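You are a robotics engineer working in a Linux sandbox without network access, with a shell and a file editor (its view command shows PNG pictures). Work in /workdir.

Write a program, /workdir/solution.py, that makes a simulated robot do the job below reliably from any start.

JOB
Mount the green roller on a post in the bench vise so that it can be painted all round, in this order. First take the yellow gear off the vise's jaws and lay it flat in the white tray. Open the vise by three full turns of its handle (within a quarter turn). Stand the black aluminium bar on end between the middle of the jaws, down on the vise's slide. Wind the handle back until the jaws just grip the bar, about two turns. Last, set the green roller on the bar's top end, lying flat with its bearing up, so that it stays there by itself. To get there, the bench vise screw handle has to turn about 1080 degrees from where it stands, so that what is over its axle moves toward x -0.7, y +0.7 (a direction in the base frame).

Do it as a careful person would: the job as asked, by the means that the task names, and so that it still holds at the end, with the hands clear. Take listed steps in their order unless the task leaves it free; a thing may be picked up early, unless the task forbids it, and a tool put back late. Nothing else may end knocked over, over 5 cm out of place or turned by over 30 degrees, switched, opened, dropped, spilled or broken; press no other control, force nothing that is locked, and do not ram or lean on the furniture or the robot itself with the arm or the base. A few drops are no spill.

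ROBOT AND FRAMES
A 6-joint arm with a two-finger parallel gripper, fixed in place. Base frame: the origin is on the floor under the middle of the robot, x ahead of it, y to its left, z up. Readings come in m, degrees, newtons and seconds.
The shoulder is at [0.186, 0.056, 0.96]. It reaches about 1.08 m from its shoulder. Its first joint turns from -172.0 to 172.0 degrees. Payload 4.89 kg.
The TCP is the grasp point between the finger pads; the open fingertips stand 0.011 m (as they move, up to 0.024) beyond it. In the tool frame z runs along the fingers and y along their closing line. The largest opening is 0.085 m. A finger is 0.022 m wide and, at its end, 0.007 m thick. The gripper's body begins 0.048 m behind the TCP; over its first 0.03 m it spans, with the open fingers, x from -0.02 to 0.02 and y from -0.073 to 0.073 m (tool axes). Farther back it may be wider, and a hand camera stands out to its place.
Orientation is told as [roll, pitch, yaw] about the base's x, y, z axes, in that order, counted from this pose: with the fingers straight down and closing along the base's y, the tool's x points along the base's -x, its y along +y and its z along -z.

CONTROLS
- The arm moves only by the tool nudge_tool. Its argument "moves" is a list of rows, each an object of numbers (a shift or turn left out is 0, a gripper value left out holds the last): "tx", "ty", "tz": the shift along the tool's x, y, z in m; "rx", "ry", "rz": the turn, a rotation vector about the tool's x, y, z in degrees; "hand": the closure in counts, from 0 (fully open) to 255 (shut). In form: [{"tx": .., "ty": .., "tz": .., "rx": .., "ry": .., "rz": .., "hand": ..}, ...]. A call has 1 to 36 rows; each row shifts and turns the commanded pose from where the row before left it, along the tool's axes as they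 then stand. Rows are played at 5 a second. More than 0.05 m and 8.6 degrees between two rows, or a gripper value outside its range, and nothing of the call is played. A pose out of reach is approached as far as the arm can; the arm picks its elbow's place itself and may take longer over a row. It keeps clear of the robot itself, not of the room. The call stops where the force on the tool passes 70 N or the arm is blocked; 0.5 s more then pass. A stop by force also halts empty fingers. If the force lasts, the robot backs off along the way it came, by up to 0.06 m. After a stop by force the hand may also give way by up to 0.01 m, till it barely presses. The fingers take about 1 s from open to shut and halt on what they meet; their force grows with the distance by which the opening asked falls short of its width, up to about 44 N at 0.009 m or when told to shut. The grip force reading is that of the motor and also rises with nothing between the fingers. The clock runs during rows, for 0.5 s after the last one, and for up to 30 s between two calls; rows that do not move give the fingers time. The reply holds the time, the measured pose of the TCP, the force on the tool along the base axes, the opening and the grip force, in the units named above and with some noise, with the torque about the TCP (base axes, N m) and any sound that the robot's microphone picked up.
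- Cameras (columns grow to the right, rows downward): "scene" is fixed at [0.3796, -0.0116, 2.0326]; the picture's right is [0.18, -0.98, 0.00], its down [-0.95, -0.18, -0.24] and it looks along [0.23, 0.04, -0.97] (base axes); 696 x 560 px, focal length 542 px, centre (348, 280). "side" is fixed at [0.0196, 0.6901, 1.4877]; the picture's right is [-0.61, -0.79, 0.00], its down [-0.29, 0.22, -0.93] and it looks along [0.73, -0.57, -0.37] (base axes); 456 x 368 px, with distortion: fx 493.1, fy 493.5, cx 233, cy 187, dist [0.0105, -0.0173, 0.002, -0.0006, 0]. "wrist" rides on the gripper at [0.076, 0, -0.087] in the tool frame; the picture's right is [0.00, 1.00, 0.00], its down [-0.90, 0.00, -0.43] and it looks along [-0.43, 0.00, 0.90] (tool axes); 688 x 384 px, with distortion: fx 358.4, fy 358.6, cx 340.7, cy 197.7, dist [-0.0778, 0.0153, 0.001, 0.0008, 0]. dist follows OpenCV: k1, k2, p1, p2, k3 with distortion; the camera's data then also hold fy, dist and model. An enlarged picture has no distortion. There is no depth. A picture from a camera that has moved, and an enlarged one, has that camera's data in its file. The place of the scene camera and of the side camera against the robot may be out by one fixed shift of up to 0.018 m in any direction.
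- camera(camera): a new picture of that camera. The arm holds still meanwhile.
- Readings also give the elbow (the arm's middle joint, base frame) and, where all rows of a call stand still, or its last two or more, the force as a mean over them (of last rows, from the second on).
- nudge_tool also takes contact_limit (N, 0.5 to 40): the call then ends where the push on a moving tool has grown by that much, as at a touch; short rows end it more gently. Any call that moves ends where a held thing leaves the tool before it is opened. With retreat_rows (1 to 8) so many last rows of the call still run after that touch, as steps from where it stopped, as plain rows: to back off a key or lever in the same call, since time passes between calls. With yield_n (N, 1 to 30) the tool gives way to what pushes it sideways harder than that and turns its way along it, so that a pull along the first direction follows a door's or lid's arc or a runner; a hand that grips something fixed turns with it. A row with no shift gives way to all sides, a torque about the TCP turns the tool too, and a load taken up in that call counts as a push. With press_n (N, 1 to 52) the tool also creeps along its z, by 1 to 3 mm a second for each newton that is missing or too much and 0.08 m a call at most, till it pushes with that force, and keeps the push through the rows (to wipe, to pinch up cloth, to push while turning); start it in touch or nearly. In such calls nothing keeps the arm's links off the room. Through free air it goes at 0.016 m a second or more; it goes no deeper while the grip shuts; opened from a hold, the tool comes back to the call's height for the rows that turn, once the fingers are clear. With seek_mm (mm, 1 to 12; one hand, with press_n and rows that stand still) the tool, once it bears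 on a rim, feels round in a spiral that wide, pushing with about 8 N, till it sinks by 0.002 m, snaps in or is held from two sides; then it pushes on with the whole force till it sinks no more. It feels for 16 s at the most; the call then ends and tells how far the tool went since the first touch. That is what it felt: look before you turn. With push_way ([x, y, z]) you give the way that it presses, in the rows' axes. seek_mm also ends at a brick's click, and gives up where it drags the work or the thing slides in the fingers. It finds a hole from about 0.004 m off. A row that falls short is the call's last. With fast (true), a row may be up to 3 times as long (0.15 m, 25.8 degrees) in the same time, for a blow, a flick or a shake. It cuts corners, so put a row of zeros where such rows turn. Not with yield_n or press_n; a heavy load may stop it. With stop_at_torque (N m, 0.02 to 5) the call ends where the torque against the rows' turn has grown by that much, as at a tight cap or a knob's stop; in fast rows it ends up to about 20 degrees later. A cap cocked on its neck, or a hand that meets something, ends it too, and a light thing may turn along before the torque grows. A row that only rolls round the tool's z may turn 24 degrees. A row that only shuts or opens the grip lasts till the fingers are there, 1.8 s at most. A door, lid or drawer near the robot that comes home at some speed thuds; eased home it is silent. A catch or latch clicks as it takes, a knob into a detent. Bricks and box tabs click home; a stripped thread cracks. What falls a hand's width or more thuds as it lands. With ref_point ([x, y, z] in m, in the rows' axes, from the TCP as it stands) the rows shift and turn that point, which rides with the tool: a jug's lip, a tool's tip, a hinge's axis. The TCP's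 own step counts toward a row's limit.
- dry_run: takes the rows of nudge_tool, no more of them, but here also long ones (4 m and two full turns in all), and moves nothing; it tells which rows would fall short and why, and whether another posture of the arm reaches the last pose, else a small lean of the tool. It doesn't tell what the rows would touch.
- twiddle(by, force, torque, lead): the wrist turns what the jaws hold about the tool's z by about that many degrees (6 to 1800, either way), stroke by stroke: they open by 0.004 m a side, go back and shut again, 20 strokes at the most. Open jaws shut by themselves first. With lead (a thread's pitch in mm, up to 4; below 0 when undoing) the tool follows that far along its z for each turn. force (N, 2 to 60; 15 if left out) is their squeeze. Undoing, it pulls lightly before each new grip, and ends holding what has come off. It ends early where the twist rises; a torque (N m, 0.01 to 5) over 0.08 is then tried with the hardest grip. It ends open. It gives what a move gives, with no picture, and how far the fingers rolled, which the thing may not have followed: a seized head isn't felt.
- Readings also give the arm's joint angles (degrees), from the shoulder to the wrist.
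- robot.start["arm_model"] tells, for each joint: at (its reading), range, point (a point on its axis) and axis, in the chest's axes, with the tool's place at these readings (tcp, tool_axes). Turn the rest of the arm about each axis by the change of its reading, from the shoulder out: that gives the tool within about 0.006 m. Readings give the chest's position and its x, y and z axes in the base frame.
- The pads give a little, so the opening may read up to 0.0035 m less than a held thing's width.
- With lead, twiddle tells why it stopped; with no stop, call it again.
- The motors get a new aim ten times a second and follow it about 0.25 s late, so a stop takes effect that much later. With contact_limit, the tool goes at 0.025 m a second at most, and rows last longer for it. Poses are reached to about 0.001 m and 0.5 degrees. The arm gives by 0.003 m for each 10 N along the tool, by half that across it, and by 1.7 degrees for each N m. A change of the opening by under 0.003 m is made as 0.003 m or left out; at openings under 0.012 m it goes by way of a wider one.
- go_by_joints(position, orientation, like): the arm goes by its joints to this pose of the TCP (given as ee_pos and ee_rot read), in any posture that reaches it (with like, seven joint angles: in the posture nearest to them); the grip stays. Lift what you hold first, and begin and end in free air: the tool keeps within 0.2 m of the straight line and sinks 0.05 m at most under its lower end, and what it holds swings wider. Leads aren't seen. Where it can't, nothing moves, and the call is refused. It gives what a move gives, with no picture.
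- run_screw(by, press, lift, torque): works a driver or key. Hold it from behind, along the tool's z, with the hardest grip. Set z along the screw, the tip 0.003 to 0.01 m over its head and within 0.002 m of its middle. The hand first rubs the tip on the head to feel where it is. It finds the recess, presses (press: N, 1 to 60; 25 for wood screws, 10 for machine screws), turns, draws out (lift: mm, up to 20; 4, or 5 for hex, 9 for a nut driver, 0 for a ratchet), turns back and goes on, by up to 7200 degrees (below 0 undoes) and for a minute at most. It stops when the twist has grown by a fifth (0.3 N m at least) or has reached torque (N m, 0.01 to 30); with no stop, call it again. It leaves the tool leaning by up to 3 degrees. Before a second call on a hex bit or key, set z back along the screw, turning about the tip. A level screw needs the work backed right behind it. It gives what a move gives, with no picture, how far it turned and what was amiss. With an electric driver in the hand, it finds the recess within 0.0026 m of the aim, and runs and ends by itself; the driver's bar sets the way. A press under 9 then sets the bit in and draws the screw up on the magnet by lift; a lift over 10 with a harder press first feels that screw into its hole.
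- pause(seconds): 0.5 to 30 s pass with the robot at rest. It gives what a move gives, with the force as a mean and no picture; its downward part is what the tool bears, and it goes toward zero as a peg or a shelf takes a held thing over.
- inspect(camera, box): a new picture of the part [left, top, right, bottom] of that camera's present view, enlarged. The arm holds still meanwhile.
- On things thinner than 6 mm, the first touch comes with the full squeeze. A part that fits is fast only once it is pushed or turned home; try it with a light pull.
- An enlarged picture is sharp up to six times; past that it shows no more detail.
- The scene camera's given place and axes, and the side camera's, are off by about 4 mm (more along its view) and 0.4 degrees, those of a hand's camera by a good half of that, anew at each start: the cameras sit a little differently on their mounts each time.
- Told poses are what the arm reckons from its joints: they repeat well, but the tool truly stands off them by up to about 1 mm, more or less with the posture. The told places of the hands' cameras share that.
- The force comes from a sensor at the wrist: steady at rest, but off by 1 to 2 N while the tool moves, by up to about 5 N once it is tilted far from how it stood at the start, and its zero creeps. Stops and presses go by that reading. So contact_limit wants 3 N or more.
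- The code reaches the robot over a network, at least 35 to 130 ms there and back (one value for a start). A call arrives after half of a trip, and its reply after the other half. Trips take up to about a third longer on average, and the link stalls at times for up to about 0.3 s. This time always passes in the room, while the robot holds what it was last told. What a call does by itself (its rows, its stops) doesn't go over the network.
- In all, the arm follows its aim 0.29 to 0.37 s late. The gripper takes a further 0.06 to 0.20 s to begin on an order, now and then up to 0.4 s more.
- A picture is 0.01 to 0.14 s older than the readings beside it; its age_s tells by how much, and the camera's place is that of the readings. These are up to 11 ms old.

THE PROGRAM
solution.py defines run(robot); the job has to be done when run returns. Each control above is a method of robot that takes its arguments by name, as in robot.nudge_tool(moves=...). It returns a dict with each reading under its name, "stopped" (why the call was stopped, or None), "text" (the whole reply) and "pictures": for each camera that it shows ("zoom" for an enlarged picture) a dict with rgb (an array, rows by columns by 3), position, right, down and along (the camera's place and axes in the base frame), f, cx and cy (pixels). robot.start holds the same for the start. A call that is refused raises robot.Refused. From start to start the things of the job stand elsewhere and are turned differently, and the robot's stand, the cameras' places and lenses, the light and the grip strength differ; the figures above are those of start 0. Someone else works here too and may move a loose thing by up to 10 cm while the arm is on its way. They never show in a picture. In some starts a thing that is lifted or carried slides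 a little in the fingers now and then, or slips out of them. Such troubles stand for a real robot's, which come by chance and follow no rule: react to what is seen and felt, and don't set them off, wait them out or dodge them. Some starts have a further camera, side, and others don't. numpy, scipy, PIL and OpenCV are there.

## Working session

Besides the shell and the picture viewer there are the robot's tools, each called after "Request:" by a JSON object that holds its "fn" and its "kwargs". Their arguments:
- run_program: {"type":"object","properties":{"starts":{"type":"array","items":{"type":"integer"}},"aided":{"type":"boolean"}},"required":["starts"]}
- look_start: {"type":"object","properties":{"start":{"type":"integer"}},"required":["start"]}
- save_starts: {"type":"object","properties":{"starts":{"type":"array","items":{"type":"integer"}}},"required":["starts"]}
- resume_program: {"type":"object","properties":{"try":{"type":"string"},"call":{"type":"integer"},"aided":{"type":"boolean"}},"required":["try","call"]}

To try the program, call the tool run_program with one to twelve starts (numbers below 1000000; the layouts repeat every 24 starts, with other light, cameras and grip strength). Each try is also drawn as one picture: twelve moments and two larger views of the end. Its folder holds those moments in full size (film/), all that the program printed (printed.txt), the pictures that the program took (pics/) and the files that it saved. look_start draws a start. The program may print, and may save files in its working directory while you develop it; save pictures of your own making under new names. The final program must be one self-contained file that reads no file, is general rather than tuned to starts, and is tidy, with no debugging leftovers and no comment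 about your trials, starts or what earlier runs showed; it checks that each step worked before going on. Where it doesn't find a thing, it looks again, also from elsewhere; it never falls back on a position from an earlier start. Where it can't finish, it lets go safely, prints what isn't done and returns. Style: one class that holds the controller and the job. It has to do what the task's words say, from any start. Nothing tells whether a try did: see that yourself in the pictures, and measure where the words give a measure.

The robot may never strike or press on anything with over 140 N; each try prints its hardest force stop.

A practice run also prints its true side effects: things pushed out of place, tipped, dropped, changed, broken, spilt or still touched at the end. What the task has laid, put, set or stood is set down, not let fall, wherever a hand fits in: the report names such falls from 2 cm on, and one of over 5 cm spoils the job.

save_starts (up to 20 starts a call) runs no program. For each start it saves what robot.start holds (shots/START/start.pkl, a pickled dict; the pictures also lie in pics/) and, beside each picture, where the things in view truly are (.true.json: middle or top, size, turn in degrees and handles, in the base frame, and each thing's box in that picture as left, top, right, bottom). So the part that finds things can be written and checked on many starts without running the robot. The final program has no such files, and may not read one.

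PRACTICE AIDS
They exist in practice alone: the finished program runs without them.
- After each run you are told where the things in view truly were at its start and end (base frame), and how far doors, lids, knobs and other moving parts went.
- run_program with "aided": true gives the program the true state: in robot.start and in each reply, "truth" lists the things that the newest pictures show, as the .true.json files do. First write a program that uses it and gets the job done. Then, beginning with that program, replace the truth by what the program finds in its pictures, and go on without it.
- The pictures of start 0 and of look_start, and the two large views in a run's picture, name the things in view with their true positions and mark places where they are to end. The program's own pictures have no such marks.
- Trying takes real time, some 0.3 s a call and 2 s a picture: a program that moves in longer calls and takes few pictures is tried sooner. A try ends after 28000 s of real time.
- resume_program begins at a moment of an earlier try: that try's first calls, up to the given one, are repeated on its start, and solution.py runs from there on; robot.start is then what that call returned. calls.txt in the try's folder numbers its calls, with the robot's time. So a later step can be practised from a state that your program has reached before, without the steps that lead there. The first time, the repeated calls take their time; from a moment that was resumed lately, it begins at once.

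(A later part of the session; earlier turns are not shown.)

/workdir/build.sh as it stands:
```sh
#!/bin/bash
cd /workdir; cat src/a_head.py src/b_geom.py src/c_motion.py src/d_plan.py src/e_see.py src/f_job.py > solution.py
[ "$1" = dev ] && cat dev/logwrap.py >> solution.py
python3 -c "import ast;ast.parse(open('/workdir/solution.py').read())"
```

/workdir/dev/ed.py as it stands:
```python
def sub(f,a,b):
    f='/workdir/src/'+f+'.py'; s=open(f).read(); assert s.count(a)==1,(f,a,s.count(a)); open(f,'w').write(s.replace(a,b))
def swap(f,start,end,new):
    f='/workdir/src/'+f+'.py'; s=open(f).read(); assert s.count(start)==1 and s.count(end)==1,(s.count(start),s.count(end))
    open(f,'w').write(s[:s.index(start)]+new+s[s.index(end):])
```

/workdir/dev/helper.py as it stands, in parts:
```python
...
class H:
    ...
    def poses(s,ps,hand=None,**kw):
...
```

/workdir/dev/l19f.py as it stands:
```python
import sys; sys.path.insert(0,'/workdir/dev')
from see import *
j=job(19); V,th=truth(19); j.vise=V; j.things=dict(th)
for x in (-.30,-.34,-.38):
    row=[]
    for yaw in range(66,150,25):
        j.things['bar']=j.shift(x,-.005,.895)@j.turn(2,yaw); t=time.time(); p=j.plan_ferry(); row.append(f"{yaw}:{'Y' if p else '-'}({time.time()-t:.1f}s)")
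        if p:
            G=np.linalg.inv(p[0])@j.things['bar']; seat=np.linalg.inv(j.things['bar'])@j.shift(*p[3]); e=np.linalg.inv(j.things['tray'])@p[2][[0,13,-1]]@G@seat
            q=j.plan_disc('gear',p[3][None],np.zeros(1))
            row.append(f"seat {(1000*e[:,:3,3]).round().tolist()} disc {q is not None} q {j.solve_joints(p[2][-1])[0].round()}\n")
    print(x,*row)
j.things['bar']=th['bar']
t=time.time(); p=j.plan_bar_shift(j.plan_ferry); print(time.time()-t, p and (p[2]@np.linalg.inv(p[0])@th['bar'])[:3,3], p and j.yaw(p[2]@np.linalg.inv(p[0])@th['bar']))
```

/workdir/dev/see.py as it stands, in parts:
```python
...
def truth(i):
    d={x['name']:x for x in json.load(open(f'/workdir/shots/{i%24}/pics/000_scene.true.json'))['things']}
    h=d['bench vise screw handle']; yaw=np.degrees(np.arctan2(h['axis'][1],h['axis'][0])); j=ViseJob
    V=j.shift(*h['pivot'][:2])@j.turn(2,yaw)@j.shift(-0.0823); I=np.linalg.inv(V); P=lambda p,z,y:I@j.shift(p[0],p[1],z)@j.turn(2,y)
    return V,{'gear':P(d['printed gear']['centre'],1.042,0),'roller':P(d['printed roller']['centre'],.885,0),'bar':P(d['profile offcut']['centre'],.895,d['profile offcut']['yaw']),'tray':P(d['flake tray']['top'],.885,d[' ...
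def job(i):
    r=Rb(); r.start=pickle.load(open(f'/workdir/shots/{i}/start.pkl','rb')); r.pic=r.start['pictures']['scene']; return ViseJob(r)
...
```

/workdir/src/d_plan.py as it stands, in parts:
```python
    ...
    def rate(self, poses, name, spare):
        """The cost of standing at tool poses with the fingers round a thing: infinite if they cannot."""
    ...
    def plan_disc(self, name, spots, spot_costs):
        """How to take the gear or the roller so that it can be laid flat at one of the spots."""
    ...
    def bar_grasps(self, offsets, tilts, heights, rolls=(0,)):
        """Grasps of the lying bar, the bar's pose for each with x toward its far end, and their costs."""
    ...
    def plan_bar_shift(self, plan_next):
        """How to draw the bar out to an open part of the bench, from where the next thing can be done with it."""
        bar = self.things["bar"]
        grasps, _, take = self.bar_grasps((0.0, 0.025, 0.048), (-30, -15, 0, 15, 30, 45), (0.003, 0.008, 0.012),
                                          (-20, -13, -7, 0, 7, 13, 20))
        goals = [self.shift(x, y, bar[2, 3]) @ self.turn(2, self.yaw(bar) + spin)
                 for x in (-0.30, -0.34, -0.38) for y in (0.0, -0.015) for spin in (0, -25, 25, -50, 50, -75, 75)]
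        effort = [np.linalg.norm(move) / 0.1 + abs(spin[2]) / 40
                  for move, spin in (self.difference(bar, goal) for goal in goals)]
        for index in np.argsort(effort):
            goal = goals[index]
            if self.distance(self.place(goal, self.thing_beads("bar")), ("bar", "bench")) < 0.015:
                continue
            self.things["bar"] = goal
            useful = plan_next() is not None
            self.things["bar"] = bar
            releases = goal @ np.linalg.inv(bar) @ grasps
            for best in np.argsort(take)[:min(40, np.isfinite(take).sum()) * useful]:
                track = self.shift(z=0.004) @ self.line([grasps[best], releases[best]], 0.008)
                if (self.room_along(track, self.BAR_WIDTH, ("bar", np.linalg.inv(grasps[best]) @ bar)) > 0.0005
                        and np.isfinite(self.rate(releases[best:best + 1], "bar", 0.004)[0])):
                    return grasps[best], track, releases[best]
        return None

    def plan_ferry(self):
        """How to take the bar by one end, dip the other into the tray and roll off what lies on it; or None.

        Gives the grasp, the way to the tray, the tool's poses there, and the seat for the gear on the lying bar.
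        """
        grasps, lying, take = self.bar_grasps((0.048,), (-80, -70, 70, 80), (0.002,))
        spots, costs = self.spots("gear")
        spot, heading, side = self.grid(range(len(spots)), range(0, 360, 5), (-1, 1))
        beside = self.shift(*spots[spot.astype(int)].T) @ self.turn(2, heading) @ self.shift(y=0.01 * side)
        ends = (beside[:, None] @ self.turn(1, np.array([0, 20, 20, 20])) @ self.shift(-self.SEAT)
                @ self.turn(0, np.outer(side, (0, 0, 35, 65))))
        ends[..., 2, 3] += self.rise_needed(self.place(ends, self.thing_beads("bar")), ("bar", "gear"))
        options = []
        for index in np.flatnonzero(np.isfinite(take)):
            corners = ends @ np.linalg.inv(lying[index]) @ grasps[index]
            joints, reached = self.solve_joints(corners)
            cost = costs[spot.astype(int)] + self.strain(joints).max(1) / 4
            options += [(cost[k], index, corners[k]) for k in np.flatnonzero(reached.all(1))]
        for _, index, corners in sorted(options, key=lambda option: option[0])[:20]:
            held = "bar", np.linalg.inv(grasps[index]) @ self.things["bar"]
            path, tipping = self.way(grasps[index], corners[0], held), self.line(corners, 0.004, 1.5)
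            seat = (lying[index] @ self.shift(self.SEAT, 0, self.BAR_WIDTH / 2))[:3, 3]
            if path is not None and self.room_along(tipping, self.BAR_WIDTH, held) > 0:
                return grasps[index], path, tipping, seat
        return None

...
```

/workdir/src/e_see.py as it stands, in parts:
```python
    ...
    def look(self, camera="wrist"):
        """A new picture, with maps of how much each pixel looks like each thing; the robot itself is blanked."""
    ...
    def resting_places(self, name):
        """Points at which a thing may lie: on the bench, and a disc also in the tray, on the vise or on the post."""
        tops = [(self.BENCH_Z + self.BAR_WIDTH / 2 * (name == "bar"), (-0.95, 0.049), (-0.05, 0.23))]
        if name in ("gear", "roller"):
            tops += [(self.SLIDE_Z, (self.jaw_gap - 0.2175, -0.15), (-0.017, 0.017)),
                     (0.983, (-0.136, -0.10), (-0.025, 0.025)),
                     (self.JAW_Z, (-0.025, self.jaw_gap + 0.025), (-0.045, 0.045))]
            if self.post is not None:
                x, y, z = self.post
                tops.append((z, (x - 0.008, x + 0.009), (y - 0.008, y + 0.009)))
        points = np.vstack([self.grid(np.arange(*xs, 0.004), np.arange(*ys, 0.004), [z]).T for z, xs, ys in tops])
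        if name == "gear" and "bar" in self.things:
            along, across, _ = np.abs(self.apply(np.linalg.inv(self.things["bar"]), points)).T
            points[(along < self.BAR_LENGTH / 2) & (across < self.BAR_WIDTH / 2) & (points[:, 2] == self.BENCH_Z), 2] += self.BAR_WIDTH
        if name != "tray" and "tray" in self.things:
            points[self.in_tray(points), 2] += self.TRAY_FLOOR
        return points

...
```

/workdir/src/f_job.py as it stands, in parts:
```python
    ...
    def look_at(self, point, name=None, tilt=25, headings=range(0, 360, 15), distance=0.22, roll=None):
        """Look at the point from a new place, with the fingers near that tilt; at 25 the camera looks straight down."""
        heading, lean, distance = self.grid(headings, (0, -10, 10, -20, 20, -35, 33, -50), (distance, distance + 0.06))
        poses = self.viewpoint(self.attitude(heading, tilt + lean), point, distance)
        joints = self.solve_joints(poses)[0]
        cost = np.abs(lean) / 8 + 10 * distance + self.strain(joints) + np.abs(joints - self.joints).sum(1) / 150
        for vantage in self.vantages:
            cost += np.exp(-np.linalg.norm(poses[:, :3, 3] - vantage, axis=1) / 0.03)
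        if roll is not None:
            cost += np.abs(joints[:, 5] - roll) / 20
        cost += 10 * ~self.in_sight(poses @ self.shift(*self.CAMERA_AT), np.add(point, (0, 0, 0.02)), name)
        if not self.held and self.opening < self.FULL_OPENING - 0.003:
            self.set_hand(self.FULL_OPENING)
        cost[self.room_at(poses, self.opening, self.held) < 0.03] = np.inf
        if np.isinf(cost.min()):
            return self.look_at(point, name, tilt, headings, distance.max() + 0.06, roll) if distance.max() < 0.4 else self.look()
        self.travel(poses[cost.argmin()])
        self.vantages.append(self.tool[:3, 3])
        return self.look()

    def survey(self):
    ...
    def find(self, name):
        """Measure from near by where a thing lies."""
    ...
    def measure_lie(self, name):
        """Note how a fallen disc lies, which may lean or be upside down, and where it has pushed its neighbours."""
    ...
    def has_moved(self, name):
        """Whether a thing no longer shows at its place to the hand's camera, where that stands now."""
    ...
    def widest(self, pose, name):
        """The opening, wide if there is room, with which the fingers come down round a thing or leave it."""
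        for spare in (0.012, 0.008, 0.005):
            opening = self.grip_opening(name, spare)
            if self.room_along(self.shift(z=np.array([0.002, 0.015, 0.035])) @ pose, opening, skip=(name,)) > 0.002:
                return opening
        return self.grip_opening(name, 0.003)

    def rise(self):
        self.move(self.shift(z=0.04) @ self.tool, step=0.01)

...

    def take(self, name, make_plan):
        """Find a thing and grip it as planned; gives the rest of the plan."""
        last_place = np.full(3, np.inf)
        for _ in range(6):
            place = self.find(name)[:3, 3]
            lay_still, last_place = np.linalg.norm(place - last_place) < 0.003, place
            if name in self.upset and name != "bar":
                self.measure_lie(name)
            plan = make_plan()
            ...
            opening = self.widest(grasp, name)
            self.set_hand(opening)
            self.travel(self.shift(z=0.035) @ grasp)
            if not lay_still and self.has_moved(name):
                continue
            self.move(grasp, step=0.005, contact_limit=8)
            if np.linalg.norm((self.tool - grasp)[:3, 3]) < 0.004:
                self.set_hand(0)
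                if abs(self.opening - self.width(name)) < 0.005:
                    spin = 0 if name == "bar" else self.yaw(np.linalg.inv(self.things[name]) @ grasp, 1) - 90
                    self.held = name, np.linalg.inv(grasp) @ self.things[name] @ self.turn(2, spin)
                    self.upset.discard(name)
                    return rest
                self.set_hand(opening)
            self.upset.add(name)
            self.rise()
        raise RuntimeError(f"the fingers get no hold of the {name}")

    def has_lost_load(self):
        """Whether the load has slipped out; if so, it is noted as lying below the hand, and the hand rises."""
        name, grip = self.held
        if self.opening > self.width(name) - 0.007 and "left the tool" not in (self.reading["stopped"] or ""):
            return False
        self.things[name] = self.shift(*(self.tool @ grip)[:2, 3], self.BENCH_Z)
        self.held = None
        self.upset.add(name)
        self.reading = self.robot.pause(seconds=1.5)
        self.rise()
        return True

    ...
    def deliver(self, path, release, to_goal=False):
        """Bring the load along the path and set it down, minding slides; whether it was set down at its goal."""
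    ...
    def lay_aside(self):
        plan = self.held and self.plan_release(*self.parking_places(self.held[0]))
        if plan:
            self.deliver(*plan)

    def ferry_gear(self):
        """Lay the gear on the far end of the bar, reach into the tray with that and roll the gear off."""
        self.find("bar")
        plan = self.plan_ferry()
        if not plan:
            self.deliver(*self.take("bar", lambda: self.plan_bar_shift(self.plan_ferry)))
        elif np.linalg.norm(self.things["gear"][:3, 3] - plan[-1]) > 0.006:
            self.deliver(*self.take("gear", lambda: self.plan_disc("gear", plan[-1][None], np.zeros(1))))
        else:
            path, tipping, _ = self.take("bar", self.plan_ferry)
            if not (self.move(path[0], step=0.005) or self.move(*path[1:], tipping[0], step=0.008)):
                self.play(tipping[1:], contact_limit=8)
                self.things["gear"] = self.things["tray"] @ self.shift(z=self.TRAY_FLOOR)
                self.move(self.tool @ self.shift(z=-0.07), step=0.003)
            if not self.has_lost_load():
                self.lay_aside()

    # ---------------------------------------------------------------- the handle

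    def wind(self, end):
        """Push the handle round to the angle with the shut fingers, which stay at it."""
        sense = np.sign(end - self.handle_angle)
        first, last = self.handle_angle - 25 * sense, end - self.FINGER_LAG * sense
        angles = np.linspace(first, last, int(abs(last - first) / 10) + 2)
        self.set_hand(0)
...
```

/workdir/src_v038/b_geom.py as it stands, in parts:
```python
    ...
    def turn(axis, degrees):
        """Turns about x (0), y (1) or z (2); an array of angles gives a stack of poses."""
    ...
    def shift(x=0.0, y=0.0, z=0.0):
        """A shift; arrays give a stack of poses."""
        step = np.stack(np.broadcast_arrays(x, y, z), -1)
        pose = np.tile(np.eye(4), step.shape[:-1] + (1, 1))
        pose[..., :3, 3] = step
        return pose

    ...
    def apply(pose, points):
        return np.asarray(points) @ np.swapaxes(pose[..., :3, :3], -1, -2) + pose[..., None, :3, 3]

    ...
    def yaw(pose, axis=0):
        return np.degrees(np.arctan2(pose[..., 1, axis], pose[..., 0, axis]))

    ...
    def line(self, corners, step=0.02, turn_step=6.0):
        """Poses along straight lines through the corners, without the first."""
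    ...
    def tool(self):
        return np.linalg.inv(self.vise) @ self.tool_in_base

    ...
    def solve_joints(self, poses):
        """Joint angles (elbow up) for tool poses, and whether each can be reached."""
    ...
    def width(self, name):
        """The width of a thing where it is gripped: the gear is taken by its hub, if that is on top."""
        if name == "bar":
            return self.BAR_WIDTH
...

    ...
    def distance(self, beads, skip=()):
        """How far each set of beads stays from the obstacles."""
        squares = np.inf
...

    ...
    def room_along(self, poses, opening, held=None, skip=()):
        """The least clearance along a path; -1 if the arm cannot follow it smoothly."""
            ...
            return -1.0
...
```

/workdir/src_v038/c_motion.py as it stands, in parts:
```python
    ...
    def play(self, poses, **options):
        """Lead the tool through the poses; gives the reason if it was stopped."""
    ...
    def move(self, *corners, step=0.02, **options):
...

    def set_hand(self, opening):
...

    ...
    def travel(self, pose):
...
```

View /workdir/runs/041_start19/film.png

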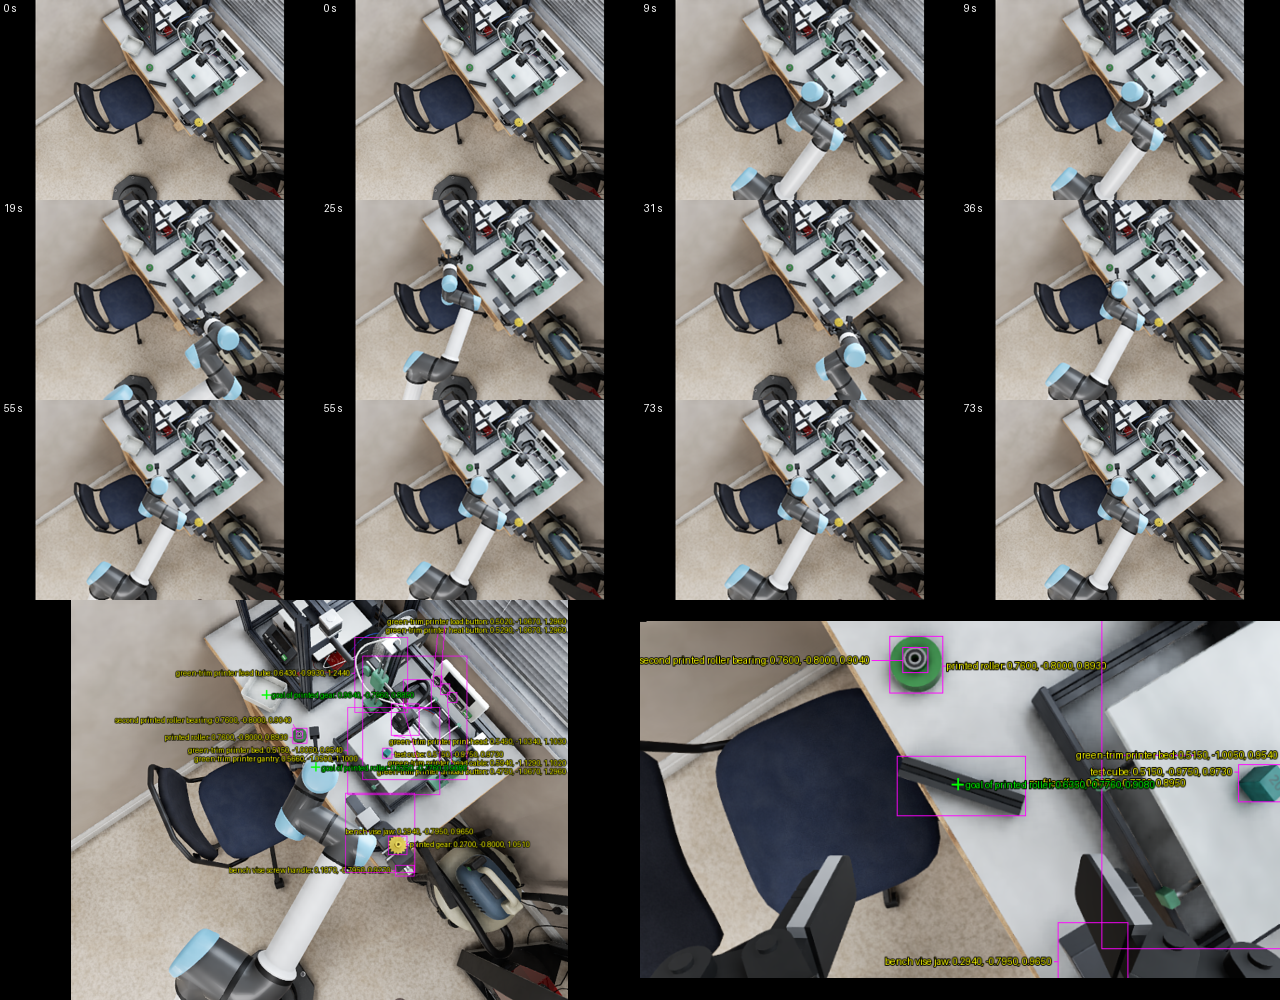

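```bash
cd /workdir && cat > dev/l19g.py <<'E'
import sys; sys.path.insert(0,'/workdir/dev')
from see import *
j=job(19); V,th=truth(19); j.vise=V; j.things=dict(th)
rng=np.random.default_rng(1)
def tracks(bar,goal,rolls,tilts=(-30,-15,0,15,30,45),heights=(0.003,0.008,0.012)):
    j.things['bar']=bar
    grasps,_,take=j.bar_grasps((0.0,0.025,0.048),tilts,heights,rolls)
    releases=goal@np.linalg.inv(bar)@grasps
    n=0; first=None
    ok=np.isfinite(take); ok[ok]=np.isfinite(j.rate(releases[ok],'bar',0.004))
    for b in np.argsort(np.where(ok,take,np.inf))[:ok.sum()]:
        track=j.shift(z=0.004)@j.line([grasps[b],releases[b]],0.008)
        if j.room_along(track,j.BAR_WIDTH,('bar',np.linalg.inv(grasps[b])@bar))>0.0005:
            n+=1
    return int(np.isfinite(take).sum()),int(ok.sum()),n
for k in range(4):
    bar=th['bar']@j.shift(*rng.normal(0,.002,2))@j.turn(2,rng.normal(0,1))
    for rolls in ((-20,-13,-7,0,7,13,20),(-27,-20,-13,-7,0,7,13,20,27),(-34,-27,-20,-13,-7,0,7,13,20,27,34)):
        t=time.time()
        print(k,max(rolls),[tracks(bar,j.shift(x,y,.895)@j.turn(2,yaw),rolls) for x,y,yaw in ((-.38,-.015,116),(-.34,-.015,116),(-.38,-.015,66),(-.38,-.015,91))],round(time.time()-t,1))
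E
python3 dev/l19g.py
```

```text
0 20 [(118, 26, 26), (118, 30, 30), (118, 73, 73), (118, 65, 65)] 0.7
0 27 [(235, 62, 62), (235, 59, 59), (235, 164, 164), (235, 132, 132)] 1.5
0 34 [(298, 78, 78), (298, 76, 75), (298, 216, 216), (298, 171, 171)] 1.9
1 20 [(120, 26, 26), (120, 30, 30), (120, 73, 73), (120, 65, 65)] 0.7
1 27 [(241, 62, 62), (241, 59, 59), (241, 168, 168), (241, 132, 132)] 1.4
1 34 [(308, 78, 78), (308, 76, 75), (308, 224, 222), (308, 171, 171)] 1.9
2 20 [(120, 26, 26), (120, 30, 30), (120, 73, 73), (120, 65, 65)] 0.7
2 27 [(241, 62, 62), (241, 59, 59), (241, 168, 168), (241, 132, 132)] 1.4
2 34 [(306, 78, 78), (306, 76, 75), (306, 222, 222), (306, 171, 171)] 1.8
3 20 [(120, 26, 26), (120, 30, 30), (120, 73, 73), (120, 65, 65)] 0.7
3 27 [(241, 62, 62), (241, 59, 59), (241, 168, 168), (241, 132, 132)] 1.4
3 34 [(306, 78, 78), (306, 76, 75), (306, 222, 222), (306, 171, 171)] 1.8
```

```bash
cd /workdir && python3 - <<'E'
import sys; sys.path.insert(0,'dev')
from ed import *
swap('d_plan','''            self.things["bar"] = goal
''','''    def plan_ferry(self):''','''            self.things["bar"] = goal
            useful = plan_next() is not None
            self.things["bar"] = bar
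            if not useful:
                continue
            releases = goal @ np.linalg.inv(bar) @ grasps
            costs = take + self.rate(releases, "bar", 0.004)
            for best in np.argsort(costs)[:min(40, np.isfinite(costs).sum())]:
                track = self.shift(z=0.004) @ self.line([grasps[best], releases[best]], 0.008)
                if self.room_along(track, self.BAR_WIDTH, ("bar", np.linalg.inv(grasps[best]) @ bar)) > 0.0005:
                    return grasps[best], track, releases[best]
        return None

''')
sub('e_see','''            along, across, _ = np.abs(self.apply(np.linalg.inv(self.things["bar"]), points)).T
            points[(along < self.BAR_LENGTH / 2) & (across < self.BAR_WIDTH / 2) & (points[:, 2] == self.BENCH_Z), 2] += self.BAR_WIDTH
''','''            local = np.abs(self.apply(np.linalg.inv(self.things["bar"]), points))
            on_bar = (local[:, :2] < (self.BAR_LENGTH / 2, self.BAR_WIDTH / 2)).all(1) & (points[:, 2] == self.BENCH_Z)
            points[on_bar, 2] += self.BAR_WIDTH
''')
sub('f_job','''        if np.isinf(cost.min()):
            return self.look_at(point, name, tilt, headings, distance.max() + 0.06, roll) if distance.max() < 0.4 else self.look()
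        self.travel(poses[cost.argmin()])
        self.vantages.append(self.tool[:3, 3])
        return self.look()
''','''        if np.isfinite(cost.min()):
            self.travel(poses[cost.argmin()])
            self.vantages.append(self.tool[:3, 3])
        elif distance.max() < 0.4:
            return self.look_at(point, name, tilt, headings, distance.max() + 0.06, roll)
        return self.look()
''')
E
awk 'length>120 {print FILENAME": "FNR}' src/*.py; ./build.sh dev; python3 dev/l19f.py
```

```text
-0.3 66:-(0.5s) 91:-(0.4s) 116:Y(0.4s) seat [[-4.0, 21.0, 60.0], [-3.0, 18.0, 53.0], [-12.0, 16.0, 49.0]] disc True q [-53.  81.  17. 161.  69.  59.]
 141:-(0.3s)
-0.34 66:-(0.3s) 91:-(0.3s) 116:Y(0.4s) seat [[-4.0, 21.0, 60.0], [-3.0, 18.0, 53.0], [-12.0, 16.0, 49.0]] disc True q [-53.  81.  17. 161.  69.  59.]
 141:-(0.4s)
-0.38 66:-(0.3s) 91:-(0.3s) 116:Y(0.4s) seat [[-4.0, 21.0, 60.0], [-3.0, 18.0, 53.0], [-12.0, 16.0, 49.0]] disc True q [-53.  81.  17. 161.  69.  59.]
 141:-(0.3s)
9.579374551773071 [-0.38  -0.015  0.895] 116.00000000000001
```

Request:
{"fn": "run_program", "kwargs": {"starts": [19]}}

```text
start 19: the program ran to its end; ended at 94 s after 26 calls; force stops 0; side effects: none; picture: runs/042_start19/film.png
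truly, at the start (base frame, m): printed gear middle [0.27, -0.8, 1.051], turned -180.0 degrees; flake tray top [0.964, -0.796, 0.889], turned -65.0 degrees; bench vise screw handle middle [0.187, -0.795, 0.927], turned to 360.0 degrees (shut -1080.0, open 5400.0); profile offcut middle [0.635, -0.776, 0.895], turned -139.0 degrees; printed roller middle [0.76, -0.8, 0.893], turned -180.0 degrees
truly, at the end (base frame, m): printed gear middle [0.27, -0.8, 1.051], turned -180.0 degrees; flake tray top [0.964, -0.796, 0.889], turned -65.0 degrees; bench vise screw handle middle [0.187, -0.795, 0.927], turned to 360.0 degrees (shut -1080.0, open 5400.0); profile offcut middle [0.698, -0.789, 0.895], turned -139.0 degrees; printed roller middle [0.76, -0.8, 0.893], turned -180.0 degrees; second printed roller bearing middle [0.76, -0.8, 0.904], slid to 0.0 (shut 0.0, open 0.006); test cube middle [0.515, -0.975, 0.973], turned -170.0 degrees; green-trim printer feed tube middle [0.643, -0.993, 1.244]; green-trim printer print head middle [0.545, -1.034, 1.103], slid to 0.0 (shut -0.08, open 0.14); green-trim printer bed middle [0.515, -1.005, 0.954], slid to -0.0 (shut -0.02, open 0.12); green-trim printer gantry middle [0.566, -1.056, 1.1], slid to -0.0 (shut -0.09, open 0.095); bench vise jaw middle [0.294, -0.795, 0.965], slid to 0.004 (shut -0.012, open 0.06); green-trim printer head cable middle [0.594, -1.129, 1.102]; flake tray middle [0.964, -0.796, 0.905], turned -65.0 degrees; green-trim printer heat button middle [0.529, -1.067, 1.296], slid to -0.0 (shut 0.0, open 0.003); green-trim printer load button middle [0.502, -1.067, 1.296], slid to -0.0 (shut 0.0, open 0.003)
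truly, parts that move: bench vise screw handle turns from -1080 (shut) to 5400 (open) degrees: 360 at the start, 360 to 360 on the way, 360 at the end; bench vise jaw slides from -12 (shut) to 60 (open) mm: 4 at the start, 4 to 4 on the way, 4 at the end; green-trim printer print button slides from 0 (shut) to 3 (open) mm: -0 at the start, -0 to -0 on the way, -0 at the end; green-trim printer home button slides from 0 (shut) to 3 (open) mm: -0 at the start, -0 to -0 on the way, -0 at the end; green-trim printer print head slides from -80 (shut) to 140 (open) mm: 0 at the start, 0 to 0 on the way, 0 at the end; green-trim printer unload button slides from 0 (shut) to 3 (open) mm: -0 at the start, -0 to -0 on the way, -0 at the end; green-trim printer load button slides from 0 (shut) to 3 (open) mm: -0 at the start, -0 to -0 on the way, -0 at the end; green-trim printer heat button slides from 0 (shut) to 3 (open) mm: -0 at the start, -0 to -0 on the way, -0 at the end
Stopped: the arm cannot bring the bar from where it lies to its place. Not done: lay the gear in the tray; open the vise by three turns; stand the bar between the jaws; wind the jaws onto the bar; set the roller on the bar.
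```

```bash
cd /workdir && grep -v "plan_ferry -> None" runs/042_start19/log.txt | cut -c1-220 | tail -50; cat dev/logwrap.py
```

```text
 #1 [0] spot_vise -> (P[ 282.7 -808.1    0. ] y-180 t0.0, 0.7861)  (0.4s)
 #1 [0] search tray -> (P[-690.1   -0.3  885. ] y25 t0.0, 0.8095)  (1.4s)
 #1 [0] search roller -> (P[-488.     4.5  885. ] y0 t0.0, 0.9337)  (0.0s)
 #1 [0] search bar -> (P[-363.2  -19.6  895. ] y40 t0.0, 0.7463)  (0.7s)
 #3 [10] look_at (-0.05, 0, 1) gear 15 -> wrist tool P[ -73.1  -20.8 1179.5] y45 t24.9 (0.0s)
 #5 [15] look_at (-0.05, 0, 1) gear 15 -> wrist tool P[ -32.3  -60.6 1169.8] y-75 t5.1 (0.0s)
 #7 [20] look_at (-0.05, 0, 1) gear 15 -> wrist tool P[ -20.7   -8.1 1178.8] y165 t25.0 (0.0s)
 #7 [20] calibrate -> 0.5727 vise P[ 272.  -793.7    0. ] y180 t0.0 179.73 mount (array([-0.0044,  0.0001, -0.0031]), array([0.0713, 0.2388, 0.0154])) (1.5s)
     #9 [26] look_at [-0.6901 -0.0003  0.885 ] tray 25 range(0, 360, 15) 0.34 None -> wrist tool P[-561.4  -74.1 1061.6] y150 t58.0 (0.0s)
   #9 [26] look_at [-0.6901 -0.0003  0.885 ] tray -> wrist tool P[-561.4  -74.1 1061.6] y150 t58.0 (0.0s)
   #9 [26] search tray -> (P[-689.1   -1.5  885. ] y26 t0.0, 0.8485)  (0.9s)
 #9 [26] find tray -> P[-689.1   -1.5  885. ] y26 t0.0  (0.9s)
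   #11 [33] look_at [0.008 0.    1.042] gear -> wrist tool P[  28.4  -21.9 1152. ] y135 t24.9 (0.0s)
   #11 [33] search gear -> (P[   3.     4.2 1042. ] y0 t0.0, 0.9207)  (0.1s)
 #11 [33] find gear -> P[   3.     4.2 1042. ] y0 t0.0  (0.1s)
 #11 [33] plan_transfer gear -> None  (0.2s)
     #13 [36] look_at [-0.3632 -0.0196  0.895 ] bar -> wrist tool P[-337.7  -33.2 1005.2] y150 t24.9 (0.0s)
     #13 [36] search bar -> (P[-362.3  -20.5  895. ] y41 t0.0, 0.9149)  (0.5s)
   #13 [36] find bar -> P[-362.3  -20.5  895. ] y41 t0.0  (0.5s)
       #15 [38] look_at [-0.3623 -0.0205  0.895 ] bar -> wrist tool P[-335.8  -35.9 1004. ] y150 t25.0 (0.0s)
       #15 [38] search bar -> (P[-362.2  -20.9  895. ] y41 t0.0, 0.9163)  (0.5s)
     #15 [38] find bar -> P[-362.2  -20.9  895. ] y41 t0.0  (0.5s)
       #15 [38] plan_ferry -> (P[-351.   -73.6  902. ] y-64 t80.0, arr(16, 4, 4), arr(58, 4, 4), [-0.4013  0.028   0.905 ])  (0.4s)
     #15 [38] plan_bar_shift fn -> (P[-394.6  -61.1  917.2] y-144 t24.8, arr(13, 4, 4), P[-349.5  -56.7  917.2] y-69 t24.8)  (10.1s)
       #18 [53] refine bar P[-362.2  -20.9  895. ] y41 t0.0 -> (P[-376.5  -70.   895. ] y41 t0.0, 0)  (0.1s)
     #18 [53] has_moved bar -> True  (0.1s)
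       #21 [58] look_at [-0.3622 -0.0209  0.895 ] bar -> wrist tool P[-336.9  -35.3 1064. ] y150 t24.7 (0.0s)
       #21 [58] search bar -> (P[-424.2   -8.   895. ] y41 t0.0, 0.8231)  (0.7s)
       #23 [60] look_at [-0.4242 -0.008   0.895 ] bar -> wrist tool P[-381.8  -32.6  997.5] y150 t35.4 (0.0s)
       #23 [60] search bar -> (P[-424.7   -7.7  895. ] y41 t0.0, 0.8165)  (0.5s)
     #23 [60] find bar -> P[-424.7   -7.7  895. ] y41 t0.0  (1.3s)
       #23 [60] plan_ferry -> (P[-351.3  -73.7  902. ] y-64 t80.0, arr(16, 4, 4), arr(59, 4, 4), [-0.4011  0.0281  0.905 ])  (0.4s)
       #23 [60] plan_ferry -> (P[-351.3  -58.7  902. ] y-64 t80.0, arr(16, 4, 4), arr(59, 4, 4), [-0.4011  0.0431  0.905 ])  (0.3s)
       #23 [60] plan_ferry -> (P[-311.3  -73.7  902. ] y-64 t80.0, arr(18, 4, 4), arr(59, 4, 4), [-0.3611  0.0281  0.905 ])  (0.4s)
       #23 [60] plan_ferry -> (P[-311.3  -58.7  902. ] y-64 t80.0, arr(18, 4, 4), arr(59, 4, 4), [-0.3611  0.0431  0.905 ])  (0.4s)
       #23 [60] plan_ferry -> (P[-271.3  -73.7  902. ] y-64 t80.0, arr(20, 4, 4), arr(59, 4, 4), [-0.3211  0.0281  0.905 ])  (0.4s)
       #23 [60] plan_ferry -> (P[-271.3  -58.7  902. ] y-64 t80.0, arr(20, 4, 4), arr(59, 4, 4), [-0.3211  0.0431  0.905 ])  (0.4s)
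     #23 [60] plan_bar_shift fn -> None  (13.9s)
       #25 [75] look_at [-0.4247 -0.0077  0.895 ] bar -> wrist tool P[-374.1  -36.3 1055.3] y150 t34.7 (0.0s)
       #25 [75] search bar -> (P[-424.3   -7.5  895. ] y41 t0.0, 0.8135)  (0.7s)
     #25 [75] find bar -> P[-424.3   -7.5  895. ] y41 t0.0  (0.7s)
       #25 [75] plan_ferry -> (P[-351.3  -73.8  902. ] y-64 t80.0, arr(16, 4, 4), arr(58, 4, 4), [-0.401   0.0281  0.905 ])  (0.4s)
       #25 [75] plan_ferry -> (P[-351.3  -58.8  902. ] y-64 t80.0, arr(16, 4, 4), arr(58, 4, 4), [-0.401   0.0431  0.905 ])  (0.4s)
       #25 [75] plan_ferry -> (P[-311.3  -73.8  902. ] y-64 t80.0, arr(18, 4, 4), arr(58, 4, 4), [-0.361   0.0281  0.905 ])  (0.4s)
       #25 [75] plan_ferry -> (P[-311.3  -58.8  902. ] y-64 t80.0, arr(18, 4, 4), arr(58, 4, 4), [-0.361   0.0431  0.905 ])  (0.4s)
       #25 [75] plan_ferry -> (P[-271.3  -73.8  902. ] y-64 t80.0, arr(20, 4, 4), arr(58, 4, 4), [-0.321   0.0281  0.905 ])  (0.4s)
       #25 [75] plan_ferry -> (P[-271.3  -58.8  902. ] y-64 t80.0, arr(20, 4, 4), arr(58, 4, 4), [-0.321   0.0431  0.905 ])  (0.4s)
     #25 [75] plan_bar_shift fn -> None  (15.1s)


# ---- development logging
def run(robot):
    import traceback, time, functools
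    np.set_printoptions(precision=4, suppress=True, linewidth=200)
    f = open('log.txt', 'w'); depth = [0]
    def short(j, x):
        if isinstance(x, np.ndarray):
            if x.shape == (4, 4): return f"P{(1000*x[:3,3]).round(1)} y{j.yaw(x):.0f} t{np.degrees(np.arccos(np.clip(abs(x[2,2]),0,1))):.1f}"
            return str(x) if x.size < 8 else f"arr{x.shape}"
        if isinstance(x, dict): return x.get('camera', 'dict')
        if isinstance(x, (list, tuple)): return '(' + ', '.join(short(j, y) for y in x[:6]) + ')'
        if isinstance(x, float): return f"{x:.4g}"
        return 'fn' if callable(x) else str(x)[:45]
    class Counting:
        n = 0
        def __getattr__(s, k):
            v = getattr(robot, k)
            if k in ('nudge_tool', 'camera', 'pause', 'inspect'):
                def call(**kw):
                    Counting.n += 1; r = v(**kw)
                    if r.get('stopped'): print('  ' * depth[0], f"#{Counting.n} STOP", r['stopped'][:70], np.round(r['contact_force'], 1), r['finger_gap'], file=f)
                    if k != 'camera' and 'truth' in r: Counting.truth = r['truth']
                    return r
                return call
            return v
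    def wrap(name):
        inner = getattr(ViseJob, name)
        def outer(j, *a, **k):
            t = time.process_time(); depth[0] += 1; extra = ''
            try: r = inner(j, *a, **k)
            finally: depth[0] -= 1
            if name == 'refine' and depth[0] and job.in_search: return r
            if name in ('has_slid', 'take') and j.held: extra = f"grip {(1000*j.held[1][:3,3]).round(1)} load {short(j, j.tool @ j.held[1])} gap {j.opening:.4f} {j.reading['finger_force']}N"
            if name in ('calibrate',): extra = f"vise {short(j, j.vise)} {j.yaw(j.vise):.2f} mount {j.difference(np.eye(4), j.mounts['wrist'])}"
            if name in ('lower',): extra = f"dz {1000*(j.tool[2,3]-a[0][2,3]):.1f}"
            if name == 'push_on_handle': extra = f'ang {a[0]:.0f}'
            if name in ('bar_stands',): extra = f"post {j.post}"
            if name in ('look_at',): extra = f"tool {short(j, j.tool)}"
            if name in ('has_lost_load',) and not r: return r
            print('  ' * depth[0], f"#{Counting.n} [{j.reading['time']:.0f}] {name}", *[short(j, x) for x in a if not isinstance(x, (dict, list)) and name not in ('deliver','plan_release','push_on_handle','wind')], '->', short(j, r), extra, f"({time.process_time()-t:.1f}s)", file=f, flush=True)
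            return r
        setattr(ViseJob, name, outer)
    search = ViseJob.search
    def search2(j, *a):
        j.in_search = True
        try: return search(j, *a)
        finally: j.in_search = False
    ViseJob.search = search2; ViseJob.in_search = False
    for name in ('spot_vise calibrate search refine look_at find has_moved has_slid plan_transfer take has_lost_load lower deliver '
                 'plan_release plan_ferry plan_bar_shift ferry_gear plan_crank wind push_on_handle look_at_gap bar_stands measure_post').split(): wrap(name)
    job = ViseJob(Counting())
    try: job.run()
    except Exception: traceback.print_exc(file=f); print(traceback.format_exc()[-400:])
    f.close()
```

```bash
cd /workdir && cat > dev/l19g.py <<'E'
import sys; sys.path.insert(0,'/workdir/dev')
from see import *
j=job(19); V,th=truth(19); j.vise=V; j.things=dict(th)
def tracks(bar,goal,rolls,tilts=(-30,-15,0,15,30,45),heights=(0.003,0.008,0.012)):
    j.things['bar']=bar
    grasps,_,take=j.bar_grasps((0.0,0.025,0.048),tilts,heights,rolls)
    releases=goal@np.linalg.inv(bar)@grasps
    n=0; first=None
    ok=np.isfinite(take); ok[ok]=np.isfinite(j.rate(releases[ok],'bar',0.004))
    for b in np.argsort(np.where(ok,take,np.inf))[:ok.sum()]:
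        track=j.shift(z=0.004)@j.line([grasps[b],releases[b]],0.008)
        if j.room_along(track,j.BAR_WIDTH,('bar',np.linalg.inv(grasps[b])@bar))>0.0005:
            n+=1
    return int(j.solve_joints(grasps)[1].sum()),int(np.isfinite(take).sum()),int(ok.sum()),n
bar=j.shift(-.4245,-.0077,.895)@j.turn(2,41)
for r in (13,20,27,34,41,48):
    print(r,[tracks(bar,j.shift(x,y,.895)@j.turn(2,yaw),(-r,r)) for x,y,yaw in ((-.38,-.015,116),(-.34,-.015,116),(-.38,-.015,66),(-.34,-.015,91))])
E
python3 dev/l19g.py
```

```text
13 [(0, 0, 0, 0), (0, 0, 0, 0), (0, 0, 0, 0), (0, 0, 0, 0)]
20 [(0, 0, 0, 0), (0, 0, 0, 0), (0, 0, 0, 0), (0, 0, 0, 0)]
27 [(106, 58, 7, 7), (106, 58, 8, 8), (106, 58, 50, 50), (106, 58, 34, 34)]
34 [(181, 44, 10, 10), (181, 44, 12, 11), (181, 44, 38, 38), (181, 44, 26, 26)]
41 [(210, 51, 7, 7), (210, 51, 8, 8), (210, 51, 40, 40), (210, 51, 26, 26)]
48 [(216, 0, 0, 0), (216, 0, 0, 0), (216, 0, 0, 0), (216, 0, 0, 0)]
```

```bash
cd /workdir && python3 - <<'E'
import sys; sys.path.insert(0,'dev')
from ed import *
sub('d_plan','''                                          (-20, -13, -7, 0, 7, 13, 20))''','''                                          (-34, -27, -20, -13, -7, 0, 7, 13, 20, 27, 34))''')
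sub('f_job','''                if abs(self.opening - self.width(name)) < 0.005:''','''                if -0.005 < self.opening - self.width(name) < 0.008:''')
E
./build.sh dev
```

```text
(no output)
```

Request:
{"fn": "run_program", "kwargs": {"starts": [19]}}

```text
start 19: the program ran to its end; ended at 256 s after 143 calls; force stops 0; side effects: none; picture: runs/043_start19/film.png
truly, at the start (base frame, m): printed gear middle [0.27, -0.8, 1.051], turned -180.0 degrees; flake tray top [0.964, -0.796, 0.889], turned -65.0 degrees; bench vise screw handle middle [0.187, -0.795, 0.927], turned to 360.0 degrees (shut -1080.0, open 5400.0); profile offcut middle [0.635, -0.776, 0.895], turned -139.0 degrees; printed roller middle [0.76, -0.8, 0.893], turned -180.0 degrees
truly, at the end (base frame, m): printed gear middle [0.675, -0.824, 0.914], turned -159.0 degrees; flake tray top [0.964, -0.796, 0.889], turned -65.0 degrees; bench vise screw handle middle [0.187, -0.795, 0.927], turned to 360.0 degrees (shut -1080.0, open 5400.0); profile offcut middle [0.653, -0.781, 0.895], turned -64.0 degrees; bench vise jaws top [0.267, -0.795, 0.977], turned -180.0 degrees; printed roller middle [0.76, -0.8, 0.893], turned -180.0 degrees; bench vise jaw middle [0.294, -0.795, 0.965], slid to 0.004 (shut -0.012, open 0.06); test cube middle [0.515, -0.975, 0.973], turned -170.0 degrees; green-trim printer bed middle [0.515, -1.005, 0.954], slid to -0.0 (shut -0.02, open 0.12)
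truly, parts that move: bench vise screw handle turns from -1080 (shut) to 5400 (open) degrees: 360 at the start, 360 to 360 on the way, 360 at the end; bench vise jaw slides from -12 (shut) to 60 (open) mm: 4 at the start, 4 to 4 on the way, 4 at the end; green-trim printer print button slides from 0 (shut) to 3 (open) mm: -0 at the start, -0 to -0 on the way, -0 at the end; green-trim printer home button slides from 0 (shut) to 3 (open) mm: -0 at the start, -0 to -0 on the way, -0 at the end; green-trim printer print head slides from -80 (shut) to 140 (open) mm: 0 at the start, 0 to 0 on the way, 0 at the end; green-trim printer unload button slides from 0 (shut) to 3 (open) mm: -0 at the start, -0 to -0 on the way, -0 at the end; green-trim printer load button slides from 0 (shut) to 3 (open) mm: -0 at the start, -0 to -0 on the way, -0 at the end; green-trim printer heat button slides from 0 (shut) to 3 (open) mm: -0 at the start, -0 to -0 on the way, -0 at the end
Stopped: the bar is not to be found. Not done: lay the gear in the tray; open the vise by three turns; stand the bar between the jaws; wind the jaws onto the bar; set the roller on the bar.
```

```bash
cd /workdir && grep -v "plan_ferry -> None" runs/043_start19/log.txt | cut -c1-200 | tail -n +24 | grep -v "look_at\|search" | head -90
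```

```text
     #15 [36] plan_bar_shift fn -> (P[-394.6  -60.8  917.2] y-144 t24.8, arr(13, 4, 4), P[-349.6  -56.8  917.2] y-69 t24.8)  (10.9s)
       #18 [52] refine bar P[-362.2  -20.6  895. ] y41 t0.0 -> (P[-365.7  -23.8  895. ] y41 t0.0, 0)  (0.1s)
     #18 [52] has_moved bar -> True  (0.1s)
     #21 [57] find bar -> P[-361.8  -20.2  895. ] y41 t0.0  (0.6s)
       #21 [57] plan_ferry -> (P[-351.1  -73.7  902. ] y-64 t80.0, arr(16, 4, 4), arr(58, 4, 4), [-0.4012  0.0281  0.905 ])  (0.4s)
     #21 [57] plan_bar_shift fn -> (P[-394.3  -60.4  917.2] y-144 t24.8, arr(13, 4, 4), P[-349.6  -56.8  917.2] y-69 t24.8)  (11.9s)
   #25 [78] take bar fn -> (arr(13, 4, 4), P[-349.6  -56.8  917.2] y-69 t24.8) grip [-43.    0.7  36.3] load P[-361.7  -20.6  897. ] y41 t0.3 gap 0.0213 42.4N (24.0s)
       #28 STOP stopped in row 5: the force on the tool changed by as much as was aske [-0.1 -2.4  2. ] 0.0207
       #29 STOP stopped in row 4: the force on the tool changed by as much as was aske [-0.1 -2.2  1.7] 0.0207
     #29 [85] lower P[-349.6  -56.8  917.2] y-69 t24.8 0.018 -> True dz 3.0 (0.0s)
   #31 [88] deliver -> False  (0.0s)
 #31 [88] ferry_gear -> None  (24.9s)
 #34 [94] find gear -> P[   3.2    4.  1042. ] y0 t0.0  (0.1s)
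   #35 [94] refine tray P[-689.2   -0.9  885. ] y26 t0.0 -> (P[-689.2   -0.9  885. ] y26 t0.0, 0)  (0.0s)
 #35 [94] has_moved tray -> True  (0.0s)
 #37 [99] find tray -> P[-688.9   -0.3  885. ] y26 t0.0  (1.0s)
   #39 [103] find bar -> P[-379.2  -15.5  895. ] y116 t0.0  (0.5s)
   #39 [103] plan_ferry -> (P[-350.1  -74.1  902. ] y-64 t80.0, arr(16, 4, 4), arr(59, 4, 4), [-0.4005  0.0275  0.905 ])  (0.4s)
     #41 [107] find gear -> P[   1.8    4.6 1042. ] y0 t0.0  (0.1s)
       #44 [111] refine gear P[   1.8    4.6 1042. ] y0 t0.0 -> (P[   2.8    4.  1042. ] y0 t0.0, 0.8396)  (0.0s)
     #44 [111] has_moved gear -> False  (0.0s)
   #46 [115] take gear fn -> (arr(24, 4, 4), P[-395.    23.3  939.8] y142 t35.0) grip [-14.3   0.   32.5] load P[   1.4    4.2 1041.8] y-60 t0.4 gap 0.0171 42.3N (0.4s)
       #50 STOP stopped in row 11: the force on the tool changed by as much as was ask [-1.3 -2.1  1.5] 0.0168
     #50 [126] lower P[-395.    23.3  939.8] y142 t35.0 0.018 -> True dz -0.2 (0.0s)
   #52 [129] deliver -> False  (0.0s)
 #52 [129] ferry_gear -> None  (1.4s)
 #55 [132] find gear -> P[-398.6   27.2  905. ] y0 t0.0  (0.1s)
   #56 [132] refine tray P[-688.9   -0.3  885. ] y26 t0.0 -> (P[-688.9   -0.3  885. ] y26 t0.0, 0)  (0.0s)
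 #56 [132] has_moved tray -> True  (0.0s)
 #58 [134] find tray -> P[-689.2   -0.4  885. ] y26 t0.0  (0.9s)
   #60 [138] find bar -> P[-362.5  -48.6  895. ] y117 t0.0  (0.4s)
   #60 [138] plan_ferry -> (P[-333.2 -107.1  902. ] y-63 t80.0, arr(17, 4, 4), arr(58, 4, 4), [-0.384  -0.0057  0.905 ])  (0.4s)
     #62 [140] find gear -> P[-400.9   26.1  885. ] y0 t0.0  (0.1s)
       #65 [145] refine gear P[-400.9   26.1  885. ] y0 t0.0 -> (P[-399.7   29.4  885. ] y0 t0.0, 0.4735)  (0.0s)
     #65 [145] has_moved gear -> False  (0.1s)
     #66 STOP stopped in row 7: the force on the tool changed by as much as was aske [-1.7 -1.6  1.2] 0.042
     #70 [152] find gear -> P[-400.7   25.2  885. ] y0 t0.0  (0.1s)
   #79 [170] take gear fn -> (arr(4, 4, 4), P[-378.    -9.2  939.8] y150 t35.0) grip [-14.3   0.   32.5] load P[-398.2   26.   906.7] y-38 t2.2 gap 0.0168 43.3N (2.6s)
       #83 STOP stopped in row 9: the force on the tool changed by as much as was aske [-1.1 -1.6  1.3] 0.0168
       #84 STOP stopped in row 5: the force on the tool changed by as much as was aske [-1.1 -1.4  1.6] 0.0168
     #84 [177] lower P[-378.    -9.2  939.8] y150 t35.0 0.018 -> True dz 2.5 (0.0s)
   #86 [180] deliver -> False  (0.0s)
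 #86 [180] ferry_gear -> None  (3.5s)
 #89 [183] find gear -> P[-386.7   -6.7  905. ] y0 t0.0  (0.1s)
   #90 [183] refine tray P[-689.2   -0.4  885. ] y26 t0.0 -> (P[-689.2   -0.4  885. ] y26 t0.0, 0)  (0.0s)
 #90 [183] has_moved tray -> True  (0.0s)
 #92 [185] find tray -> P[-688.9   -0.7  885. ] y26 t0.0  (1.0s)
   #103 [198] find bar -> P[-379.5  -15.   895. ] y116 t0.0  (3.2s)
   #103 [198] plan_ferry -> (P[-350.5  -73.6  902. ] y-64 t80.0, arr(16, 4, 4), arr(59, 4, 4), [-0.4008  0.028   0.905 ])  (0.4s)
     #105 [200] find gear -> P[-385.4   -7.3  905. ] y0 t0.0  (0.1s)
       #108 [204] refine gear P[-385.4   -7.3  905. ] y0 t0.0 -> (P[-387.4   -6.5  905. ] y0 t0.0, 0.8651)  (0.0s)
     #108 [204] has_moved gear -> False  (0.0s)
   #110 [208] take gear fn -> (arr(5, 4, 4), P[-395.3   23.8  939.8] y142 t35.0) grip [-14.3   0.   32.5] load P[-385.6   -7.5  905.2] y-23 t0.2 gap 0.0177 43.4N (0.3s)
       #114 STOP stopped in row 13: the force on the tool changed by as much as was ask [-1.2 -1.6  1. ] 0.0177
     #114 [215] lower P[-395.3   23.8  939.8] y142 t35.0 0.018 -> True dz 0.2 (0.0s)
   #116 [218] deliver -> False  (0.0s)
 #116 [218] ferry_gear -> None  (4.0s)
 #119 [221] find gear -> P[-400.9   27.   905. ] y0 t0.0  (0.1s)
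   #120 [221] refine tray P[-688.9   -0.7  885. ] y26 t0.0 -> (P[-681.3   -4.   885. ] y33 t0.0, 0.0358)  (0.0s)
 #120 [221] has_moved tray -> True  (0.0s)
 #122 [223] find tray -> P[-689.6   -0.7  885. ] y26 t0.0  (1.0s)
```

```bash
cd /workdir && python3 - <<'E'
import sys; sys.path.insert(0,'dev')
from ed import *
swap('f_job','''    def take(self, name, make_plan):''','''    def has_lost_load(self):''','''    def hover(self, name, grasp):
        self.set_hand(self.widest(grasp, name))
        self.travel(self.shift(z=0.035) @ grasp)

    def grip(self, name, grasp):
        """Go down round a thing and shut the fingers; whether they hold it. If not, they open and rise again."""
        self.move(grasp, step=0.005, contact_limit=8)
        if np.linalg.norm((self.tool - grasp)[:3, 3]) < 0.004:
            self.set_hand(0)
            if -0.005 < self.opening - self.width(name) < 0.008:
                spin = 0 if name == "bar" else self.yaw(np.linalg.inv(self.things[name]) @ grasp, 1) - 90
                self.held = name, np.linalg.inv(grasp) @ self.things[name] @ self.turn(2, spin)
                self.upset.discard(name)
                return True
            self.set_hand(self.widest(grasp, name))
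        self.upset.add(name)
        self.rise()
        return False

    def take(self, name, make_plan):
        """Find a thing and grip it as planned; gives the rest of the plan."""
        last_place = np.full(3, np.inf)
        for _ in range(6):
            place = self.find(name)[:3, 3]
            lay_still, last_place = np.linalg.norm(place - last_place) < 0.003, place
            if name in self.upset and name != "bar":
                self.measure_lie(name)
            plan = make_plan()
            if plan:
                self.hover(name, plan[0])
                if (lay_still or not self.has_moved(name)) and self.grip(name, plan[0]):
                    return plan[1:]
            elif lay_still:
                raise RuntimeError(f"the arm cannot bring the {name} from where it lies to its place")
        raise RuntimeError(f"the fingers get no hold of the {name}")

''')
swap('f_job','''    def ferry_gear(self):''','''    # ---------------------------------------------------------------- the handle''','''    def ferry_gear(self):
        """Lay the gear on the far end of the bar, reach into the tray with that and roll the gear off."""
        self.find("bar")
        if not self.plan_ferry():
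            self.deliver(*self.take("bar", lambda: self.plan_bar_shift(self.plan_ferry)))
            self.find("bar")
        plan = self.plan_ferry()
        if not plan:
            return
        grasp, path, tipping, seat = plan
        self.deliver(*self.take("gear", lambda: self.plan_disc("gear", seat[None], np.zeros(1))))
        if np.linalg.norm(self.find("gear")[:3, 3] - seat) > 0.006:
            return
        self.hover("bar", grasp)
        if not self.grip("bar", grasp):
            return
        if not (self.move(path[0], step=0.005) or self.move(*path[1:], tipping[0], step=0.008)):
            self.play(tipping[1:], contact_limit=8)
            self.move(self.tool @ self.shift(z=-0.07), step=0.003)
        self.things["gear"] = self.things["tray"] @ self.shift(z=self.TRAY_FLOOR)
        if not self.has_lost_load():
            self.lay_aside()

''')
E
./build.sh dev
```

```text
(no output)
```

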